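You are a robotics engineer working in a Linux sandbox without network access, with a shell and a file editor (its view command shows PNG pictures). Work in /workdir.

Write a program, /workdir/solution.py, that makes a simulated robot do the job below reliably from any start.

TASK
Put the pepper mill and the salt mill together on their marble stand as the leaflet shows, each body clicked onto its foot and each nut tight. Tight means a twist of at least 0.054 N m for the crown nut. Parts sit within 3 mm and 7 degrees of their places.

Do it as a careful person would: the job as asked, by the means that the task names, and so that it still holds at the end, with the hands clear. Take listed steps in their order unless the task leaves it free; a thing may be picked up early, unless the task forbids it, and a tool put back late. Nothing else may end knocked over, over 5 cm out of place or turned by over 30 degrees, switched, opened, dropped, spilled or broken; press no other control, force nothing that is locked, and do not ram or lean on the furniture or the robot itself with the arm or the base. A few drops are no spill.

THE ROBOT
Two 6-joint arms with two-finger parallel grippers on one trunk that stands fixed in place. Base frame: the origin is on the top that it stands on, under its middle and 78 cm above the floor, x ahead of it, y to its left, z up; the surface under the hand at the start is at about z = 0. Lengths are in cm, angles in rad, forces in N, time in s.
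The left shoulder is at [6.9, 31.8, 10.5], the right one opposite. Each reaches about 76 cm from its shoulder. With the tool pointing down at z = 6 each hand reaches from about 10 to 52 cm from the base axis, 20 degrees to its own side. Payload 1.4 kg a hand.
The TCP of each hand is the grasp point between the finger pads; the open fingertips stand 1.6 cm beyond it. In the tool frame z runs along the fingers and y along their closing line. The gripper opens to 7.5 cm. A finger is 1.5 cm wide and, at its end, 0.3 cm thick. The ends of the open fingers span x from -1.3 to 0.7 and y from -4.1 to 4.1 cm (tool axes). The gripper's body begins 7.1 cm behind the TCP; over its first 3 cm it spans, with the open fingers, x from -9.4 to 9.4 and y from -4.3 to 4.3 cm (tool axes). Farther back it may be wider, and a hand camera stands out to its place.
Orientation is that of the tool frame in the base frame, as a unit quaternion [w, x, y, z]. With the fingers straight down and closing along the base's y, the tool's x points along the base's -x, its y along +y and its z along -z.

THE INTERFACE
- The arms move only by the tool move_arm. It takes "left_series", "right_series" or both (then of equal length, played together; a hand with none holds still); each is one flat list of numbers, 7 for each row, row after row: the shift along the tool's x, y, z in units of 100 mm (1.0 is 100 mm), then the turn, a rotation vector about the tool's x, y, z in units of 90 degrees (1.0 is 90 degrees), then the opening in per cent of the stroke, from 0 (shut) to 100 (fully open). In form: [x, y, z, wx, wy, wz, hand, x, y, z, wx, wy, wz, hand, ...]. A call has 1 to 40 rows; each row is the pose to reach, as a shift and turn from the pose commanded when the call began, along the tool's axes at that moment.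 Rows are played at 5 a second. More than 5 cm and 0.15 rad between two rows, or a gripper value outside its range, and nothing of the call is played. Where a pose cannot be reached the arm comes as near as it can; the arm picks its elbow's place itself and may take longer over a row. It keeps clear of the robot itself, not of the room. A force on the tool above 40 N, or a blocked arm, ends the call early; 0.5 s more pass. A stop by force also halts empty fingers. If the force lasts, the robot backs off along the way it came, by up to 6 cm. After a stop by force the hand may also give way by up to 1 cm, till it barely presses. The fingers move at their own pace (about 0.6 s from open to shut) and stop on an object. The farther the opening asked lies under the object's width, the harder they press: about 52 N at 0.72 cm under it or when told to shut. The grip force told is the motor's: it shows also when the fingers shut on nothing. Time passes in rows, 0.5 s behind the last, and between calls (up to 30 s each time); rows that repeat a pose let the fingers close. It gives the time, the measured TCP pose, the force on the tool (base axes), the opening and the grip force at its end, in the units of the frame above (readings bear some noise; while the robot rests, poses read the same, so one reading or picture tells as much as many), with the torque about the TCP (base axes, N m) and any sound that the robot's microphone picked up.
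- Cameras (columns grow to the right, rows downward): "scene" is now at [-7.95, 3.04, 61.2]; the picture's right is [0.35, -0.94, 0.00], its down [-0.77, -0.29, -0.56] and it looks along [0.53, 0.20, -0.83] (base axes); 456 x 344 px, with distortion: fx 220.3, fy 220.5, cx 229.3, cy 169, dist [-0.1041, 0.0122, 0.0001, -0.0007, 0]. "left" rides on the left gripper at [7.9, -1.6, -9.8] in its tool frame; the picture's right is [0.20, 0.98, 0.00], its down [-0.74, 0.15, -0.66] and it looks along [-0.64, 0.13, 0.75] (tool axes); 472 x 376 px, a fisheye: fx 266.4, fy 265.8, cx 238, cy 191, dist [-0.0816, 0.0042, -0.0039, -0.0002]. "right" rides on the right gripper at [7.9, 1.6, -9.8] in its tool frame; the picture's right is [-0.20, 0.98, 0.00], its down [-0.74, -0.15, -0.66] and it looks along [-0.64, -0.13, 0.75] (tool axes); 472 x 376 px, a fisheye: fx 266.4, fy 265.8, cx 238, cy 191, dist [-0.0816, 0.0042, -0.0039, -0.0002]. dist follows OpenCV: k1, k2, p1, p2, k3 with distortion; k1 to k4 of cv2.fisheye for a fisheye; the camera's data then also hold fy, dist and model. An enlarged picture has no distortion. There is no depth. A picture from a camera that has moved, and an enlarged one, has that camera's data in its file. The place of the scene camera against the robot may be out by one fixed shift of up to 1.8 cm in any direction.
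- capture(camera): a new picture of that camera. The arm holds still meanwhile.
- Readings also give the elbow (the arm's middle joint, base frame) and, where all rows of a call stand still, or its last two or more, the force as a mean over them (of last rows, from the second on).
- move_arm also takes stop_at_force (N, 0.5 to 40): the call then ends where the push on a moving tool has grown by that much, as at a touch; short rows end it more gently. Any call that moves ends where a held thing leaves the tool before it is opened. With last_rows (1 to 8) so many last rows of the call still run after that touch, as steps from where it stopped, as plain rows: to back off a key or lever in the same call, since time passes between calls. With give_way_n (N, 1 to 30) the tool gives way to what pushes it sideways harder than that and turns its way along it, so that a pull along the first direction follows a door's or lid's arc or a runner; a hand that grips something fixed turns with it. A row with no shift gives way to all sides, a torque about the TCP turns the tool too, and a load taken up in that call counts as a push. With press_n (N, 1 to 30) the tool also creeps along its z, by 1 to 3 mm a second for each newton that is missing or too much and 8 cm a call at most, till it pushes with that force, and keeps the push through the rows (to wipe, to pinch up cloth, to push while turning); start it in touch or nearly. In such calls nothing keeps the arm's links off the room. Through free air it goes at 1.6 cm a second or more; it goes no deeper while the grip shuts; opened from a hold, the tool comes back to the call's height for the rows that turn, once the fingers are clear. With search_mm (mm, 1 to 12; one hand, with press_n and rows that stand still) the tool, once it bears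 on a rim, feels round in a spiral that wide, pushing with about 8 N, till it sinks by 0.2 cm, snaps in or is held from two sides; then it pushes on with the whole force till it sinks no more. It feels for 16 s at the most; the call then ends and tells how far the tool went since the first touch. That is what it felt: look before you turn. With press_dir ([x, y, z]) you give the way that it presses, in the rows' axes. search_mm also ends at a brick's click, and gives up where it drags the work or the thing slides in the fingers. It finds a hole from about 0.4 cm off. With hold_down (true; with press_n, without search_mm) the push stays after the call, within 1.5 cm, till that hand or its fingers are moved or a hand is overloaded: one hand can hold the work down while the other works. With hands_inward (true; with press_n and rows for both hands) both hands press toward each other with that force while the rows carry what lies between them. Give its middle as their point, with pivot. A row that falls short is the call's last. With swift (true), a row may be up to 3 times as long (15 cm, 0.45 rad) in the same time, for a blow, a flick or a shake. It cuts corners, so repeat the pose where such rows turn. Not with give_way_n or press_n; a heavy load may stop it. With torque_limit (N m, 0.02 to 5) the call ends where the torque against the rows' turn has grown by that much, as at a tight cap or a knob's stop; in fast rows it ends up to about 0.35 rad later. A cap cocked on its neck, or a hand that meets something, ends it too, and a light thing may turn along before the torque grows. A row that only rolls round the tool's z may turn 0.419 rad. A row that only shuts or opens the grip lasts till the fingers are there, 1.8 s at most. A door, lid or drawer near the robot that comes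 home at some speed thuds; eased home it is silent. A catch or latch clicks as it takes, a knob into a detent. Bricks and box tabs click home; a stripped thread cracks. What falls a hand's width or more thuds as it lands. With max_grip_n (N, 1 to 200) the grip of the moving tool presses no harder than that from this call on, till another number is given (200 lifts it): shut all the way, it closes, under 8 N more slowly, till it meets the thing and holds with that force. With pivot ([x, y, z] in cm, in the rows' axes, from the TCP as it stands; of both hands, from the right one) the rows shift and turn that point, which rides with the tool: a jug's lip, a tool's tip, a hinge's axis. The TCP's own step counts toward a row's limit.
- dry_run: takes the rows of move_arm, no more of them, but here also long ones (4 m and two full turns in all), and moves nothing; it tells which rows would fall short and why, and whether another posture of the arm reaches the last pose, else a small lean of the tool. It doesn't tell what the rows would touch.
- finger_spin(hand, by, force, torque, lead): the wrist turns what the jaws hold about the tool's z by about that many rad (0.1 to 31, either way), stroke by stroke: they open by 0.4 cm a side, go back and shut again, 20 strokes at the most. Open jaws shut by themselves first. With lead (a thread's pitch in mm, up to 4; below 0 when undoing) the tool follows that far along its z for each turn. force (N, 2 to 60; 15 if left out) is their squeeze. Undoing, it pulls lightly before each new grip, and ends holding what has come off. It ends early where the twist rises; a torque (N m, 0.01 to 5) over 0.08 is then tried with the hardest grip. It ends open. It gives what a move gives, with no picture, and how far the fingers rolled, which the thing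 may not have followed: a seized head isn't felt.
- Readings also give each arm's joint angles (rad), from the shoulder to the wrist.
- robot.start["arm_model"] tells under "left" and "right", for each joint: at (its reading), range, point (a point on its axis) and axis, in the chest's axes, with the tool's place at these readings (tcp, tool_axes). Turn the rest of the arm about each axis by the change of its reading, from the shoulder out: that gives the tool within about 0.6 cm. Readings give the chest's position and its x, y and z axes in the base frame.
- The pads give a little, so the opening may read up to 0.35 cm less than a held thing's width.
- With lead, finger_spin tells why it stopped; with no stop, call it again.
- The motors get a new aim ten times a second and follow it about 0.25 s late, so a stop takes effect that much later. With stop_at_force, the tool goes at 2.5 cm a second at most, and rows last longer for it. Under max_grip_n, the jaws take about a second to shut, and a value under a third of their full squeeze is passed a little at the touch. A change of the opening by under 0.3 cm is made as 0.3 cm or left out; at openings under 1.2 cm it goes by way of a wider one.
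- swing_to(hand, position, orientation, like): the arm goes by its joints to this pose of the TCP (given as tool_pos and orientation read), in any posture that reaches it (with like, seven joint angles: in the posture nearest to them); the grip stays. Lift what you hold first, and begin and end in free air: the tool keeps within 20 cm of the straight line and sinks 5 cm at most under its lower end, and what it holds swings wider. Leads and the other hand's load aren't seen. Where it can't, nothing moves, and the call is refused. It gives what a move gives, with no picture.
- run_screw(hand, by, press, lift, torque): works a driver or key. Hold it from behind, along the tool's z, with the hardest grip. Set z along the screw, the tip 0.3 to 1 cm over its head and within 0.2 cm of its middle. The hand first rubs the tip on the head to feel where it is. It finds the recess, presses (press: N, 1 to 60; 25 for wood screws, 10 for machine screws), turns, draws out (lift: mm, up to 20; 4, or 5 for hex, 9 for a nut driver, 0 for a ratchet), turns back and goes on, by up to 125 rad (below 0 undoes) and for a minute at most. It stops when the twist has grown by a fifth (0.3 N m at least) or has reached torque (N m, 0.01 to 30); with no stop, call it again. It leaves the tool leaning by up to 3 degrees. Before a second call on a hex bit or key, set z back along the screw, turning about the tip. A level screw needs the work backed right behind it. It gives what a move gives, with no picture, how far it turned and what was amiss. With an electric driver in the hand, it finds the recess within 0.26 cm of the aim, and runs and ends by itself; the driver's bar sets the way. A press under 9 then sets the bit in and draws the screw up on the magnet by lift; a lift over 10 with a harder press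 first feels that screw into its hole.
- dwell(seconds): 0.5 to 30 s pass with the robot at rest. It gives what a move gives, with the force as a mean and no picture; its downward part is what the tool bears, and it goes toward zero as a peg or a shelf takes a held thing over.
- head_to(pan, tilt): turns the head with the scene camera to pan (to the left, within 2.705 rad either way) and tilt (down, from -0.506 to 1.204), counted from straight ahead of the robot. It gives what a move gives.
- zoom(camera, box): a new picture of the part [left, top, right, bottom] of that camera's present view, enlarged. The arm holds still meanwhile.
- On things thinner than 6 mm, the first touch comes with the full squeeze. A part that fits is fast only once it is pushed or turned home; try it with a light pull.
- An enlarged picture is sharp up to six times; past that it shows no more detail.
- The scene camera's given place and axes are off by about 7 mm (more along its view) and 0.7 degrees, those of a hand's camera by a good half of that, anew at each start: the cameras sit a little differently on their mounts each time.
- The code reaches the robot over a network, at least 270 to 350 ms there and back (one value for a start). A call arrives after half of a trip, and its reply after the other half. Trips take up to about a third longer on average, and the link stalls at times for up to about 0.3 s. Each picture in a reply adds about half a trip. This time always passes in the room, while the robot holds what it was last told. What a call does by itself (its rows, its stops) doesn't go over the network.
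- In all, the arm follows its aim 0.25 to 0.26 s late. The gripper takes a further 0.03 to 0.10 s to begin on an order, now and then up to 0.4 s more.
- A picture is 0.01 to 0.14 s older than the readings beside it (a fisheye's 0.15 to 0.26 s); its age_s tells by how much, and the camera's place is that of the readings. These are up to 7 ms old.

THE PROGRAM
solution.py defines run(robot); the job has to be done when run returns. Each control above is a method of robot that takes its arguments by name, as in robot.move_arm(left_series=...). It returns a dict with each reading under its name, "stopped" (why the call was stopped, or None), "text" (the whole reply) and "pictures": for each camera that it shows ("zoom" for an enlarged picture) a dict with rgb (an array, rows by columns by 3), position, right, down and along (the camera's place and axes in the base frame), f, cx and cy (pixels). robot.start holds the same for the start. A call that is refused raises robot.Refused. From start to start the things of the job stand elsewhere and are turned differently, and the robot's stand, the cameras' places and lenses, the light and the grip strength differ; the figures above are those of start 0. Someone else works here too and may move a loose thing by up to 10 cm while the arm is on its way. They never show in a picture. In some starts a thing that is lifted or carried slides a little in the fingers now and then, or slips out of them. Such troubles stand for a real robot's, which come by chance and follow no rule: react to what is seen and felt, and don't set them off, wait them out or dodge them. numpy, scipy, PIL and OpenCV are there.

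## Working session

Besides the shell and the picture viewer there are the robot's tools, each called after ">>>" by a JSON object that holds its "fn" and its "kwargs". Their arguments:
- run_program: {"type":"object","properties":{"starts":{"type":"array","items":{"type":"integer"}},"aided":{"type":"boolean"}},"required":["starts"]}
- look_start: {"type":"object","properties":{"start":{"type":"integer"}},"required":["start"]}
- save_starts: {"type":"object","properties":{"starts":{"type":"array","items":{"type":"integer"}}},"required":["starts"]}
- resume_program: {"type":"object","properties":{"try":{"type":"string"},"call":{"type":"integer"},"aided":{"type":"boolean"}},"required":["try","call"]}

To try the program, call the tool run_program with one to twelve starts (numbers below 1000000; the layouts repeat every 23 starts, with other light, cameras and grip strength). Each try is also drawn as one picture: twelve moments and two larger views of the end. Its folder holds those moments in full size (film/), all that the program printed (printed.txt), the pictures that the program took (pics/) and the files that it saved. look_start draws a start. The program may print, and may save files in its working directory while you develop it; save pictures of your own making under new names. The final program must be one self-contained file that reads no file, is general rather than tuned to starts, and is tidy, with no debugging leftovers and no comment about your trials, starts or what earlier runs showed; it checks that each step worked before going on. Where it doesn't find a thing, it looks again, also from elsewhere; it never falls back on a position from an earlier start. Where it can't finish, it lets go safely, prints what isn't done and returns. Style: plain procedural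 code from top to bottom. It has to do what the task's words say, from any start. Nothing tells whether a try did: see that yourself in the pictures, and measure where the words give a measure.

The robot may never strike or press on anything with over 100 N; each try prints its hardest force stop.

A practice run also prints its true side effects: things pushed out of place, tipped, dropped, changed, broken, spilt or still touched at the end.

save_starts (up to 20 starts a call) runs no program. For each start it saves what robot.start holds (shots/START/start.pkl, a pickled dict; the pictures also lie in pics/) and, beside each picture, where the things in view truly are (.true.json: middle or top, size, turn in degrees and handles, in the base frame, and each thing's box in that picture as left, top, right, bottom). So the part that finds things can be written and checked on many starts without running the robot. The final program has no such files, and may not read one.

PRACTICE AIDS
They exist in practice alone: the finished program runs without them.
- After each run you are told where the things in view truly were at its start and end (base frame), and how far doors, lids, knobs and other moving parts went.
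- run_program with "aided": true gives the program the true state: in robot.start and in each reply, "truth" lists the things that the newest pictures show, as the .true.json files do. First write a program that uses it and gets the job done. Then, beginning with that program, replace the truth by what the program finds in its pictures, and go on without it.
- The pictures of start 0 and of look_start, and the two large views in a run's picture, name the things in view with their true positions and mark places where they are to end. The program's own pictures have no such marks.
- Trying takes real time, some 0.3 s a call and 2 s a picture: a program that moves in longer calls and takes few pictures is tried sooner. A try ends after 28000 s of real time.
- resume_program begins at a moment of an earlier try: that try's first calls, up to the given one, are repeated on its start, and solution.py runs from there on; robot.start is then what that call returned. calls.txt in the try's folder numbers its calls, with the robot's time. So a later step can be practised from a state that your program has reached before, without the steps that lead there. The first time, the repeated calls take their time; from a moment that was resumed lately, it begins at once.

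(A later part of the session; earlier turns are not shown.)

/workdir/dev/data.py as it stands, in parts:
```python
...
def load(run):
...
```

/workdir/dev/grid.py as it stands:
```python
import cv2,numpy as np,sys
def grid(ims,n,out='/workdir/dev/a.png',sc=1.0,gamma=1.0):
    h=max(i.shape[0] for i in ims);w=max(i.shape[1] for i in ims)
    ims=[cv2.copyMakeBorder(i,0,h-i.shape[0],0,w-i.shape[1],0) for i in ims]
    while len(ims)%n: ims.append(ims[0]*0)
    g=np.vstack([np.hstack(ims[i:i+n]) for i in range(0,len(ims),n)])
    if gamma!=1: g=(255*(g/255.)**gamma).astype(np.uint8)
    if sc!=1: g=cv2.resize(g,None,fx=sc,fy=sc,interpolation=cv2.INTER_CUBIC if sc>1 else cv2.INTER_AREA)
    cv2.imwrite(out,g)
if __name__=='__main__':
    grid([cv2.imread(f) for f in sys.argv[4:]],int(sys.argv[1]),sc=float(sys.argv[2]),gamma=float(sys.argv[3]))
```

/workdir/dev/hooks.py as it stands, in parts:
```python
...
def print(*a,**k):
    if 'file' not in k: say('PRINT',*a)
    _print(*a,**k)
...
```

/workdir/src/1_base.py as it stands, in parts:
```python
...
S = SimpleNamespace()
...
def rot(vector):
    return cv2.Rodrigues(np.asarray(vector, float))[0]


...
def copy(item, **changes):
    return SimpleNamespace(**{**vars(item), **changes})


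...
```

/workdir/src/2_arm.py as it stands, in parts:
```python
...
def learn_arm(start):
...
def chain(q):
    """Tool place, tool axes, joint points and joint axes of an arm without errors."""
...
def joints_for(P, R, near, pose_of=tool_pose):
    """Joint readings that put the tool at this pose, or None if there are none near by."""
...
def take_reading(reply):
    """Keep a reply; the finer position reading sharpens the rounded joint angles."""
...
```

```bash
cd /workdir && for r in 8 13; do echo == $r; grep -n 'spring\|PRINT' runs/021_start$r/trace.txt | cut -c1-200 | grep -v survey | awk 'NR<=60'; done; cat dev/replay.py
```

```text
== 8
112:[250 506s] #### install pepper spring
113:[252 516s] sight spring d [ 0.46 -0.23 -0.04] z -0.04 s 0.76 off [ 0.53 -0.08 -2.35] | T [28.5, 43.7, 5.0] y-90 t0 L-2.0
114:[254 519s] sight spring d [0.09 0.05 0.06] z 0.02 s 0.58 off [0.24 0.12 0.32] | T [28.5, 43.7, 5.0] y-90 t0 L-2.0
115:[256 521s] sight spring d [-0.06 -0.08  0.  ] z 0.02 s 0.67 off [-0.23  0.01 -0.05] | T [28.5, 43.7, 5.0] y-90 t0 L-2.0
117:[259 530s] == picked the pepper spring 1.11 heading 20
119:[262 536s] watch spring d [0.35 0.29 0.28] L 15.14 off [0.4 0.3] lean [-0.7  0.6] tip [-0.12 -0.03] s 0.65 | T [39.5, 25.5, 22.2] y-140 t1 L15.1
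121:[267 546s] watch spring d [-0.11 -0.12 -0.02] L 13.73 off [-0.43 -0.15] lean [ 2.1 -0.1] tip [-0.11 -0.03] s 0.77 | T [38.8, 25.1, 20.7] y-140 t1 L13.7
123:[270 551s] watch spring d [ 0.13  0.07 -0.02] L 13.75 off [-0.17  0.11] lean [ 1.9 -0.6] tip [-0.12 -0.02] s 0.77 | T [38.9, 25.3, 20.8] y-140 t1 L13.8
125:[274 560s] watch spring d [-0.14 -0.19  0.03] L 13.8 off [-0.37 -0.21] lean [ 2.4 -0.4] tip [-0.13 -0.03] s 0.77 | T [38.9, 25.0, 20.8] y-140 t1 L13.8
127:[277 564s] watch spring d [0.01 0.08 0.01] L 13.79 off [-0.32  0.05] lean [ 2.  -1.1] tip [-0.12 -0.03] s 0.75 | T [38.9, 25.3, 20.8] y-140 t1 L13.8
129:[280 568s] watch spring d [0.08 0.   0.15] L 13.24 off [ 0.48 -0.02] lean [ 2.6 -1.3] tip [ 0.37 -0.07] s 0.75 | T [39.7, 25.2, 20.2] y-140 t1 L13.2
131:[283 573s] watch spring d [ 0.04 -0.01 -0.  ] L 13.22 off [ 1.43 -0.13] lean [ 1.4 -0.9] tip [0.12 0.28] s 0.68 | T [40.5, 25.1, 20.2] y-141 t0 L13.2
133:[286 580s] watch spring d [ 0.05 -0.01  0.15] L 13.36 off [ 1.54 -0.32] lean [-0.6  0.9] tip [0.14 0.13] s 0.71 | T [40.7, 25.1, 20.2] y-143 t3 L13.1
135:[289 583s] watch spring d [-0.09  0.05 -0.32] L 13.61 off [ 1.45 -0.2 ] lean [-1.7  1.2] tip [-0.12  0.01] s 0.7 | T [40.6, 25.1, 20.6] y-143 t4 L13.5
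137:[294 593s] watch spring d [-0.03  0.01  0.05] L 13.78 off [-0.4   0.01] lean [ 1.  -0.1] tip [-0.12  0.  ] s 0.7 | T [38.8, 25.2, 20.8] y-142 t1 L13.8
139:[298 602s] watch spring d [-0.01 -0.07 -0.03] L 13.82 off [-0.27 -0.07] lean [0.2 0. ] tip [-0.14 -0.01] s 0.78 | T [38.9, 25.2, 20.8] y-142 t1 L13.8
141:[301 606s] watch spring d [0.02 0.02 0.04] L 13.82 off [-0.3   0.04] lean [ 0.2 -0.3] tip [-0.13  0.  ] s 0.74 | T [38.9, 25.3, 20.8] y-142 t1 L13.8
143:[304 610s] watch spring d [ 0.06 -0.02  0.15] L 13.25 off [ 0.51 -0.02] lean [ 0.5 -0.1] tip [ 0.34 -0.01] s 0.74 | T [39.7, 25.2, 20.2] y-142 t1 L13.2
145:[307 614s] watch spring d [0.18 0.01 0.06] L 13.26 off [ 1.73 -0.07] lean [-2.2  1. ] tip [0.07 0.01] s 0.69 | T [40.7, 25.1, 20.2] y-142 t2 L13.2
147:[310 621s] watch spring d [ 0.12  0.05 -0.01] L 13.18 off [ 1.74 -0.13] lean [0.  0.2] tip [0.11 0.21] s 0.66 | T [40.8, 25.1, 20.2] y-142 t2 L13.1
149:[313 625s] watch spring d [-0.08 -0.05 -0.23] L 13.41 off [ 1.71 -0.1 ] lean [-1.2  0.4] tip [-0.15 -0.02] s 0.7 | T [40.7, 25.1, 20.5] y-142 t3 L13.4
151:[318 635s] watch spring d [ 0.   -0.04  0.05] L 13.76 off [-0.36  0.07] lean [0.6 0.2] tip [-0.15 -0.02] s 0.66 | T [38.7, 25.3, 20.8] y-142 t1 L13.8
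153:[321 639s] watch spring d [0.04 0.02 0.07] L 13.06 off [ 0.21 -0.  ] lean [1.7 0.6] tip [ 0.14 -0.03] s 0.68 | T [39.2, 25.2, 20.2] y-142 t1 L13.2
155:[324 642s] watch spring d [0.06 0.02 0.06] L 13.14 off [ 1.   -0.02] lean [0.8 0.5] tip [0.15 0.23] s 0.68 | T [40.0, 25.2, 20.2] y-142 t2 L13.2
157:[327 650s] watch spring d [ 0.11 -0.09  0.11] L 13.04 off [ 0.87 -0.1 ] lean [0.  0.5] tip [0.08 0.12] s 0.64 | T [39.8, 25.2, 20.1] y-141 t10 L13.0
159:[330 653s] watch spring d [ 0.01 -0.   -0.12] L 13.63 off [0.72 0.01] lean [-1.2  0.3] tip [-0.11 -0.02] s 0.72 | T [39.6, 25.2, 20.7] y-141 t12 L13.6
161:[335 663s] watch spring d [-0.04 -0.06  0.03] L 13.96 off [-0.29 -0.12] lean [0.9 0.5] tip [-0.13 -0.04] s 0.67 | T [38.7, 25.1, 21.0] y-142 t10 L13.9
163:[338 667s] watch spring d [0.06 0.03 0.09] L 12.99 off [ 0.33 -0.18] lean [ 2.7 -0. ] tip [ 0.12 -0.06] s 0.66 | T [39.3, 25.1, 20.1] y-142 t9 L13.0
165:[341 671s] watch spring d [ 0.09 -0.    0.04] L 13.02 off [ 1.1  -0.25] lean [1.3 0.7] tip [0.09 0.15] s 0.73 | T [39.9, 25.0, 20.1] y-142 t10 L13.0
167:[344 678s] watch spring d [ 0.07 -0.03  0.2 ] L 12.33 off [ 0.52 -0.01] lean [ 1.6 -0.7] tip [0.02 0.01] s 0.47 | T [39.5, 25.2, 19.5] y-136 t41 L12.3
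169:[347 682s] watch spring d [-0.   -0.06  0.27] L 13.89 off [ 0.29 -0.01] lean [-0.4 -0.8] tip [-0.09 -0.02] s 0.54 | T [39.1, 25.2, 20.8] y-136 t44 L13.7
171:[352 692s] watch spring d [ 0.03 -0.05  0.07] L 13.95 off [-0.24  0.14] lean [ 0.1 -0.3] tip [-0.06 -0.01] s 0.59 | T [38.6, 25.3, 20.7] y-137 t43 L13.5
173:[355 696s] watch spring d [ 0.09 -0.08  0.48] L 13.1 off [0.23 0.03] lean [ 2.9 -0.8] tip [ 0.09 -0.16] s 0.43 | T [39.0, 25.3, 19.4] y-137 t41 L12.3
175:[358 700s] watch spring d [ 0.17 -0.01  0.42] L 13.44 off [ 0.9  -0.04] lean [ 1.7 -1.1] tip [0.05 0.07] s 0.64 | T [39.6, 25.2, 19.4] y-137 t42 L12.3
177:[361 707s] watch spring d [0.06 0.09 0.21] L 13.05 off [0.53 0.19] lean [ 1.6 -0.9] tip [0.02 0.14] s 0.64 | T [39.2, 25.5, 19.0] y-128 t66 L12.1
179:[364 710s] watch spring d [-0.14 -0.01 -0.19] L 13.45 off [0.24 0.28] lean [ 2.  -1.7] tip [0.01 0.12] s 0.75 | T [39.1, 25.5, 19.6] y-128 t68 L12.7
181:[368 719s] watch spring d [ 0.08 -0.07  0.16] L 13.51 off [-0.05 -0.1 ] lean [ 3.3 -1.2] tip [-0.02  0.12] s 0.76 | T [38.7, 25.2, 19.5] y-128 t68 L12.7
183:[372 725s] watch spring d [-0.06  0.04 -0.37] L 13.37 off [-0.34  0.06] lean [ 0.5 -0.3] tip [0.02 0.1 ] s 0.52 | T [38.4, 25.3, 19.7] y-127 t70 L12.9
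185:[376 731s] watch spring d [-0.18 -0.09 -0.27] L 13.62 off [-0.36 -0.1 ] lean [ 1.7 -0.6] tip [0.02 0.1 ] s 0.63 | T [38.6, 25.2, 20.2] y-127 t70 L13.4
187:[379 736s] watch spring d [-0.06 -0.08 -0.01] L 13.63 off [-0.29 -0.09] lean [ 0.9 -0.8] tip [0.04 0.1 ] s 0.56 | T [38.7, 25.3, 20.3] y-127 t70 L13.5
189:[382 741s] watch spring d [-0.08 -0.12 -0.05] L 13.62 off [-0.28 -0.09] lean [ 1.2 -1.3] tip [0.03 0.09] s 0.62 | T [38.8, 25.4, 20.3] y-127 t70 L13.5
191:[385 745s] watch spring d [ 0.08 -0.05  0.29] L 12.66 off [ 0.12 -0.17] lean [ 3.9 -1.6] tip [0.   0.13] s 0.46 | T [39.2, 25.4, 19.1] y-128 t68 L12.3
192:[390 753s] watch spring d [-0.04 -0.37  0.19] L 2.09 off [-0.04 -0.37] lean [-0.6  0.2] tip  s 0.55 | T [33.0, 27.4, 4.2] y-128 t90 L-2.2
193:[390 753s] #### install salt spring
194:[392 760s] sight spring d [ 0.04 -0.18 -0.02] z -0.02 s 0.84 off [ 0.45 -0.16 -2.36] | T [28.5, 38.2, 5.0] y-90 t0 L-2.0
195:[394 762s] sight spring d [0.43 0.04 0.05] z 0.02 s 0.6 off [0.6  0.   0.29] | T [28.5, 38.2, 5.0] y-90 t0 L-2.0
196:[396 764s] sight spring d [0.13 0.04 0.03] z 0.05 s 0.63 off [ 0.12 -0.06  0.18] | T [28.5, 38.2, 5.0] y-90 t0 L-2.0
198:[399 771s] == picked the salt spring 1.05 heading 21
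200:[402 777s] watch spring d [0.12 0.22 0.18] L 15.08 off [0.17 0.21] lean [ 0.2 -0.2] tip [-0.05 -0.  ] s 0.75 | T [39.4, 15.8, 22.1] y-147 t1 L15.1
202:[407 787s] watch spring d [-0.02 -0.08  0.07] L 13.67 off [-0.21 -0.01] lean [ 1.4 -0.5] tip [-0.04  0.01] s 0.74 | T [39.0, 15.6, 20.6] y-147 t1 L13.6
204:[410 791s] watch spring d [ 0.1  -0.05  0.14] L 13.24 off [ 0.47 -0.29] lean [ 1.6 -0.5] tip [ 0.19 -0.05] s 0.74 | T [39.7, 15.3, 20.2] y-147 t1 L13.2
206:[413 795s] watch spring d [-0.02  0.05  0.09] L 13.31 off [ 1.26 -0.56] lean [ 1.2 -0.5] tip [0.14 0.09] s 0.72 | T [40.5, 15.0, 20.2] y-147 t1 L13.2
208:[416 802s] watch spring d [ 0.03  0.08 -0.03] L 13.3 off [ 1.36 -0.66] lean [-0.3  0.7] tip [0.07 0.04] s 0.77 | T [40.6, 15.0, 20.1] y-147 t2 L13.1
210:[419 805s] watch spring d [-0.08 -0.02 -0.27] L 13.4 off [ 1.48 -0.59] lean [-1.1  0.7] tip [-0.07  0.04] s 0.87 | T [40.7, 15.0, 20.4] y-147 t3 L13.3
212:[424 815s] watch spring d [-0.08  0.02  0.08] L 13.79 off [-0.34  0.2 ] lean [ 1.1 -0.3] tip [-0.01  0.04] s 0.78 | T [39.0, 15.7, 20.7] y-147 t1 L13.7
214:[427 820s] watch spring d [-0.03  0.02  0.07] L 13.97 off [-0.18  0.11] lean [ 0.4 -0.4] tip [-0.04  0.04] s 0.8 | T [39.2, 15.6, 20.8] y-147 t1 L13.8
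216:[430 824s] watch spring d [-0.17  0.01  0.09] L 12.14 off [0.12 0.  ] lean [ 3.7 -1.8] tip [-0.03  0.04] s 0.8 | T [39.7, 15.4, 19.0] y-147 t2 L11.9
217:[435 833s] watch spring d [-0.06 -0.08 -0.32] L 1.58 off [-0.06 -0.08] lean [-0.1  0.3] tip  s 0.77 | T [39.4, 15.4, 8.9] y-145 t0 L1.9
218:[435 833s] PRINT the salt spring does not sit in its place; trying again
220:[452 884s] sight spring d [ 1.23 -0.28 -0.03] z -0.03 s 0.35 off [ 1.23 -0.22 -2.61] | T [33.0, 27.4, 4.2] y-128 t90 L-2.2
== 13
113:[267 530s] #### install pepper spring
114:[269 540s] sight spring d [ 0.23 -0.18 -0.02] z -0.02 s 0.82 off [ 0.61 -0.45 -2.35] | T [28.5, 48.7, 5.0] y-90 t0 L-2.0
115:[271 542s] sight spring d [ 0.71  0.19 -0.04] z -0.06 s 0.65 off [0.84 0.21 0.26] | T [28.5, 48.7, 5.0] y-90 t0 L-2.0
116:[273 544s] sight spring d [-0.11  0.02 -0.01] z -0.07 s 0.68 off [-0.18 -0.24  0.03] | T [28.5, 48.7, 5.0] y-90 t0 L-2.0
119:[278 559s] == picked the pepper spring 1.11 heading 16
121:[281 564s] watch spring d [0.22 0.3  0.13] L 15.02 off [0.3  0.48] lean [-1.2 -0.2] tip [ 0.03 -0.13] s 0.77 | T [39.0, 30.9, 22.2] y-141 t1 L15.2
123:[286 574s] watch spring d [-0.01 -0.12 -0.03] L 13.73 off [-0.05 -0.22] lean [0.6 0.1] tip [ 0.03 -0.15] s 0.76 | T [38.6, 30.3, 20.9] y-140 t3 L13.9
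125:[289 578s] watch spring d [-0.03 -0.09  0.06] L 12.99 off [ 0.37 -0.2 ] lean [1.8 0.5] tip [ 0.15 -0.13] s 0.77 | T [39.1, 30.3, 20.2] y-141 t4 L13.1
127:[292 581s] watch spring d [0.05 0.02 0.1 ] L 13.08 off [ 0.89 -0.25] lean [0.8 0.9] tip [0.02 0.08] s 0.8 | T [39.7, 30.2, 20.2] y-142 t3 L13.1
129:[295 588s] watch spring d [ 0.08 -0.01  0.08] L 13.09 off [ 1.07 -0.07] lean [-0.4 -0.6] tip [0.05 0.21] s 0.77 | T [39.7, 30.4, 20.2] y-143 t3 L13.1
131:[298 592s] watch spring d [ 0.02  0.1  -0.23] L 13.53 off [ 0.98 -0.08] lean [-1.7 -0.1] tip [ 0.02 -0.12] s 0.79 | T [39.6, 30.4, 20.7] y-143 t4 L13.7
133:[302 598s] watch spring d [ 0.02 -0.15  0.04] L 14.01 off [-0.16 -0.32] lean [-0.5  0.6] tip [ 0.06 -0.13] s 0.72 | T [38.5, 30.2, 21.2] y-144 t3 L14.2
135:[306 607s] watch spring d [ 0.11  0.04 -0.03] L 13.97 off [-0.02 -0.09] lean [-0.9  0.5] tip [ 0.05 -0.13] s 0.74 | T [38.5, 30.4, 21.2] y-144 t3 L14.2
137:[309 612s] watch spring d [ 0.09 -0.08 -0.02] L 13.93 off [-0.12 -0.24] lean [-1.  1.] tip [ 0.03 -0.14] s 0.75 | T [38.3, 30.3, 21.2] y-144 t3 L14.1
139:[312 616s] watch spring d [0.04 0.03 0.02] L 12.46 off [ 0.32 -0.25] lean [1.8 0.9] tip [ 0.05 -0.1 ] s 0.7 | T [38.8, 30.4, 19.8] y-144 t4 L12.7
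140:[317 625s] watch spring d [ 0.07 -0.02 -0.04] L 1.86 off [ 0.07 -0.02] lean [-0.5 -0.5] tip  s 0.65 | T [38.3, 30.6, 10.0] y-143 t0 L3.0
141:[317 625s] #### install salt spring
142:[319 632s] sight spring d [-0.08 -0.01  0.  ] z 0.0 s 0.81 off [ 0.25  0.08 -2.29] | T [28.5, 43.2, 5.0] y-90 t0 L-2.0
143:[321 635s] sight spring d [ 0.25 -0.05  0.07] z 0.07 s 0.67 off [0.35 0.12 0.26] | T [28.5, 43.2, 5.0] y-90 t0 L-2.0
144:[323 637s] sight spring d [0.15 0.12 0.06] z 0.13 s 0.65 off [0.02 0.   0.01] | T [28.5, 43.2, 5.0] y-90 t0 L-2.0
145:[325 642s] == picked the salt spring 1.08 heading 31
147:[328 648s] watch spring d [0.32 0.18 0.05] L 15.05 off [0.34 0.34] lean [-1.1  0.7] tip [ 0.04 -0.08] s 0.72 | T [39.5, 20.9, 22.1] y-155 t1 L15.0
149:[333 658s] watch spring d [-0.1  -0.2  -0.01] L 14.06 off [-0.2 -0.2] lean [0.6 0.3] tip [ 0.   -0.06] s 0.7 | T [39.1, 20.4, 21.1] y-154 t2 L14.1
151:[336 663s] watch spring d [ 0.02  0.02 -0.03] L 14.0 off [-0.2   0.05] lean [ 1.3 -0.9] tip [ 0.01 -0.04] s 0.72 | T [39.0, 20.6, 21.0] y-154 t1 L14.0
153:[339 668s] watch spring d [ 0.04 -0.04  0.15] L 13.22 off [ 0.51 -0.12] lean [ 2.8 -0.9] tip [0.15 0.04] s 0.8 | T [39.8, 20.4, 20.2] y-154 t2 L13.2
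155:[342 671s] watch spring d [-0.01 -0.12  0.06] L 13.24 off [ 1.29 -0.37] lean [ 2.  -0.7] tip [0.18 0.23] s 0.78 | T [40.6, 20.2, 20.2] y-154 t1 L13.2
157:[345 678s] watch spring d [ 0.06  0.25 -0.19] L 11.21 off [0.44 0.39] lean [ 4.1 -1.2] tip [0.03 0.14] s 0.8 | T [39.6, 20.9, 18.3] y-153 t4 L11.2
159:[348 684s] watch spring d [-0.17 -0.07  0.04] L 13.75 off [-0.32  0.46] lean [ 1.2 -1.3] tip [ 0.04 -0.05] s 0.86 | T [39.0, 21.0, 20.8] y-153 t0 L13.8
161:[353 694s] watch spring d [ 0.17  0.03 -0.  ] L 13.8 off [0.04 0.11] lean [-0.1 -0.4] tip [ 0.06 -0.07] s 0.72 | T [39.1, 20.6, 20.8] y-153 t1 L13.8
163:[356 698s] watch spring d [-0.11 -0.05 -0.02] L 13.76 off [-0.22 -0.08] lean [ 0.6 -0.3] tip [ 0.06 -0.05] s 0.72 | T [39.0, 20.5, 20.8] y-153 t1 L13.8
165:[360 707s] watch spring d [-0.04 -0.06  0.03] L 13.82 off [-0.18 -0.13] lean [-0.1  0.2] tip [ 0.06 -0.05] s 0.65 | T [39.0, 20.5, 20.8] y-153 t2 L13.8
167:[364 715s] watch spring d [-0.08 -0.02  0.05] L 13.9 off [-0.16 -0.07] lean [-0.6  0.3] tip [ 0.08 -0.07] s 0.73 | T [39.1, 20.5, 20.9] y-153 t1 L13.8
169:[367 720s] watch spring d [-0.01  0.01  0.02] L 12.63 off [ 0.18 -0.1 ] lean [1.5 0.1] tip [ 0.07 -0.05] s 0.8 | T [39.5, 20.5, 19.6] y-153 t2 L12.6
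170:[372 728s] watch spring d [-0.08 -0.01 -0.12] L 1.78 off [-0.08 -0.01] lean [-0.1  0. ] tip  s 0.74 | T [39.4, 20.5, 8.9] y-153 t0 L1.9
349:[738 1877s] PRINT Both mills are assembled.
"""replay.py RUNDIR : run current solution.py against logged replies (output in dev/rp)"""
import sys,pickle,os,glob,importlib.util
log=[l for l in pickle.load(open(sys.argv[1]+'/log.pkl','rb')) if l[0]!='note']
os.makedirs('/workdir/dev/rp',exist_ok=True);os.chdir('/workdir/dev/rp');[os.remove(f) for f in glob.glob('*')]
class End(BaseException): pass
class R:
    class Refused(Exception): pass
    start=log[0][2];i=0
    def __getattr__(s,n):
        def f(**k):
            R.i+=1
            if R.i>=len(log) or log[R.i][0]!=n: raise End(f'{R.i} {n}')
            if isinstance(log[R.i][2],str): raise R.Refused(log[R.i][2])
            return log[R.i][2]
        return f
sp=importlib.util.spec_from_file_location('sol','/workdir/solution.py');m=importlib.util.module_from_spec(sp);sp.loader.exec_module(m);m.DEV.off=True
try: m.run(R())
except End as e: print('replay ended',e)
```

```bash
cd /workdir && cat > /tmp/a.py <<'E'
import pickle,numpy as np
L=pickle.load(open('runs/021_start13/log.pkl','rb'))
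for i in list(range(390,404))+list(range(431,445)):
    n,k,r=L[i]
    if n=='move_arm': print(i,r['time_s'],r['left_tool_pos'],r['left_wrist_force'],r['left_wrist_torque'],r['left_gripper_width'],r['left_grip_force'],'snap' in r['text'])
print(L[401][2]['text'])
E
python3 /tmp/a.py; grep -h 'snap\|click' runs/01[5-9]*/printed.txt | head; cat runs/021_start13/calls.txt | sed -n '545,552p' | cut -c1-200
```

```text
391 770.1 [39.15, 30.23, 11.89] [-1.7, 0.2, 2.2] [0.03, 0.04, 0.06] 4.48 39.5 False
394 773.0 [39.12, 30.34, 11.72] [0.0, -0.1, 7.4] [-0.06, -0.13, 0.0] 4.48 39.8 False
395 774.5 [39.1, 30.38, 11.67] [0.2, -0.5, 12.7] [-0.01, -0.19, 0.01] 4.48 39.9 False
396 775.9 [39.01, 30.41, 11.64] [-0.9, 0.1, 15.0] [-0.06, -0.28, 0.0] 4.48 40.3 False
397 777.4 [38.94, 30.47, 11.54] [-1.0, -1.1, 19.3] [-0.01, -0.37, 0.02] 4.48 40.1 False
398 778.8 [38.77, 30.44, 11.08] [-1.3, -0.9, 20.3] [-0.05, -0.48, 0.04] 4.48 39.9 False
399 780.2 [38.77, 30.43, 11.04] [-1.2, -0.3, 23.7] [-0.05, -0.48, -0.03] 4.48 39.7 False
400 781.6 [38.75, 30.48, 10.98] [-1.2, -1.9, 27.2] [-0.03, -0.55, 0.0] 4.48 40.0 False
401 783.1 [38.71, 30.56, 10.9] [-2.7, -0.9, 29.5] [0.0, -0.71, -0.05] 4.48 39.5 True
402 785.0 [39.19, 30.34, 11.76] [-1.3, 0.3, 0.1] [0.06, 0.0, -0.04] 4.48 39.5 False
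403 786.6 [39.19, 30.31, 11.77] [-1.5, -0.7, -0.3] [0.0, -0.04, -0.04] 5.86 0.1 False
432 842.8 [38.96, 20.76, 11.58] [-1.8, 0.0, 1.2] [0.01, -0.03, 0.04] 4.51 40.2 False
435 845.7 [38.9, 20.85, 11.46] [-1.0, 0.6, 6.9] [-0.06, -0.14, 0.0] 4.51 40.3 False
436 847.2 [38.9, 20.93, 11.4] [-1.1, 0.4, 11.2] [-0.08, -0.21, 0.01] 4.51 40.0 False
437 848.7 [38.79, 20.96, 11.33] [-1.1, -0.1, 16.2] [-0.1, -0.3, 0.01] 4.51 40.5 False
438 850.2 [38.71, 21.04, 11.07] [-0.4, -0.1, 18.6] [-0.13, -0.36, 0.01] 4.51 40.5 False
439 851.6 [38.62, 21.1, 10.76] [-0.8, -0.8, 21.0] [-0.1, -0.47, 0.01] 4.51 40.0 False
440 853.0 [38.6, 21.13, 10.73] [-0.7, -0.9, 23.3] [-0.12, -0.49, 0.02] 4.51 40.3 False
441 854.4 [38.58, 21.18, 10.68] [-1.7, -1.1, 28.8] [-0.16, -0.6, 0.02] 4.51 40.1 False
442 855.9 [38.32, 21.24, 10.56] [-2.7, 0.0, 30.7] [-0.21, -0.73, 0.0] 4.51 39.4 True
443 857.7 [38.76, 20.84, 11.4] [-1.0, -0.5, 0.1] [-0.01, 0.0, 0.04] 4.51 39.3 False
444 859.3 [38.76, 20.85, 11.4] [-1.0, 0.0, -0.9] [0.03, -0.01, 0.01] 5.91 0.1 False
time_s: 783.1
left_tool_pos: [38.71, 30.56, 10.9]
left_orientation: [0.211, 0.201, 0.951, -0.102]
left_wrist_force: [-2.7, -0.9, 29.5]
left_mean force: [-2.95, -1.02, 29.27]
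left_wrist_torque: [0.0, -0.71, -0.05]
left_gripper_width: 4.48
left_grip_force: 39.5
left_joint angles: [-0.12, 0.035, 0.0, 1.866, 0.89, 1.244, -0.48]
left_elbow: [8.9, 30.4, 36.88]
right_tool_pos: [39.84, -29.44, 12.21]
right_orientation: [-0.009, 0.004, 1.0, 0.005]
right_wrist_force: [-0.6, -0.5, 0.2]
right_mean force: [-0.17, 0.09, 0.05]
right_wrist_torque: [0.0, 0.02, -0.03]
right_gripper_width: 7.51
right_grip_force: 0.0
right_joint angles: [0.009, 0.45, 0.0, 1.285, 1.422, 1.56, 0.017]
right_elbow: [19.5, -29.91, 34.29]
left joints allow a turn about the tool's z of: [1.571, -2.618]
chest position: [0.02, 0.01, 10.5]
chest axes: [[1.0, 0.0, 0.0004], [0.0, 1.0, 0.0003], [-0.0004, -0.0003, 1.0]]
head pan, tilt: [0.744, 0.976]
heard: snap
   TEXT 39 heard: snap
545 1063.1 s move_arm
546 1070.2 s move_arm
547 1076.5 s move_arm
548 1083.6 s move_arm
549 1089.7 s move_arm
550 1096.8 s move_arm
551 1097.2 s zoom
552 1097.7 s zoom
```

```bash
cd /workdir && cat > dev/dith.py <<'E'
from lib import *
for run in sys.argv[1:]:
    L=pickle.load(open(f'/workdir/runs/{run}/log.pkl','rb'));learn_arm(L[0][2]);out=[]
    for i,(n,k,r) in enumerate(L[1:],1):
        if n=='swing_to':
            w,x,y,z=k['orientation'];P,R=np.array(k['position']),Rotation.from_quat([x,y,z,w]).as_matrix();take_reading(r)
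        if n=='move_arm':
            rows=np.reshape(k['left_series'],(-1,7));P,R=P+R@rows[-1,:3]*10,R@rot(rows[-1,3:6]*np.pi/2);q0=S.q.copy();take_reading(r)
            if len(rows)==13 and np.abs(rows[0]-rows[1]).max()<1e-9 and np.abs(rows[2]-rows[3]).max()<1e-9:
                a=joints_for(P,R,S.q,chain);out.append(np.r_[i,chain(S.q)[0][2],S.width,1000*(S.q-a)[3:],1000*(S.q-q0)[:3]])
    out=np.array(out);print(run,len(out),out[:,3:].mean(0),out[:,3:].std(0))
    if len(sys.argv)==2: print(out.round(1))
E
cd dev && python3 dith.py 021_start0 021_start2 021_start8 021_start13; python3 dith.py 021_start2
```

```text
021_start0 27 [ 5.58  2.44  0.09 -0.2  -0.08 -0.13] [3.02 1.81 1.63 1.14 0.57 0.76]
021_start2 31 [ 3.83  2.18 -0.55 -0.14  0.07 -0.02] [2.26 1.75 1.94 1.29 0.72 0.35]
021_start8 63 [ 2.69  2.02 -0.31 -0.08  0.3  -0.15] [2.86 1.95 1.61 1.37 1.03 0.87]
021_start13 93 [ 3.57  1.6  -0.81 -0.08  0.14 -0.24] [4.23 2.01 2.7  1.68 0.88 1.21]
021_start2 31 [ 3.83  2.18 -0.55 -0.14  0.07 -0.02] [2.26 1.75 1.94 1.29 0.72 0.35]
[[ 54.    6.1   6.8   2.2   0.9  -1.4   1.3   1.7  -0.9]
 [ 64.    8.9   4.9   4.    2.7   0.6   2.6  -0.   -0.3]
 [ 65.    8.9   4.9   1.4   2.9   1.    0.2   0.1   0.2]
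 [ 68.    8.8   4.9   2.2   5.2   1.9   0.2  -0.5   0.1]
 [ 69.    8.9   4.9   1.2   2.   -0.2   0.8   0.6  -0.3]
 [ 83.    5.9   6.8   0.   -1.2   0.7  -2.5   1.9  -0.1]
 [ 94.    9.2   4.8  -0.2   1.3   1.9  -2.1   0.6  -0.7]
 [ 95.    9.2   4.8   2.9   2.7   0.2  -0.6  -1.2   0.5]
 [ 98.    9.3   4.8   0.6   2.5   0.3   2.5   0.5  -0.3]
 [112.   12.6   4.    2.8   1.7  -0.5  -1.   -0.8  -0.1]
 [123.   15.    0.5   3.3   1.9  -1.2  -1.1  -0.9   0.5]
 [124.   15.    0.5   5.4   0.6  -2.3  -0.7   0.3   0. ]
 [127.   15.    0.5   2.6   2.5   1.3   0.3  -0.6   0.2]
 [128.   15.    0.5   4.5  -0.1  -2.2   0.4   0.1  -0.1]
 [131.   15.    0.5   2.6   2.8  -0.4  -0.   -0.3  -0.1]
 [132.   15.    0.5   5.5   1.3  -1.4  -0.1   0.    0.4]
 [135.   15.    0.5   3.5   3.1  -1.2   1.1  -0.4  -0.3]
 [136.   15.    0.5   6.4   0.1  -0.9  -0.7   0.1   0.1]
 [139.   15.    0.5   4.4   1.4  -3.4  -0.   -0.3   0.1]
 [140.   15.    0.5   5.1   0.5  -5.3   0.7   0.2  -0.5]
 [164.   14.8   0.5   6.9   3.4  -0.4  -1.7   1.    0. ]
 [165.   14.8   0.5   7.2   3.3  -0.9  -1.    0.6   0.5]
 [168.   14.9   0.5   2.1   6.8   2.    0.8  -0.5   0.1]
 [169.   14.9   0.5   5.    5.3   4.4  -1.4   0.1   0.1]
 [172.   14.9   0.5   6.8   4.3  -1.    1.    0.5  -0.6]
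 [173.   14.9   0.5   3.9   2.2  -0.5  -1.4  -0.1   0.2]
 [188.    7.1   5.    0.3   1.1   0.5  -1.4  -1.6   0.3]
 [197.   11.6   3.1   4.8   1.1  -3.5  -1.1  -0.    0.5]
 [198.   11.6   3.1   7.6   1.6  -3.8   0.1   0.1  -0.1]
 [201.   11.5   3.1   8.   -0.6  -2.1  -1.7   0.2  -0.2]
 [202.   11.6   3.1   5.4   4.4   0.8   2.3   0.5   0.3]]
```

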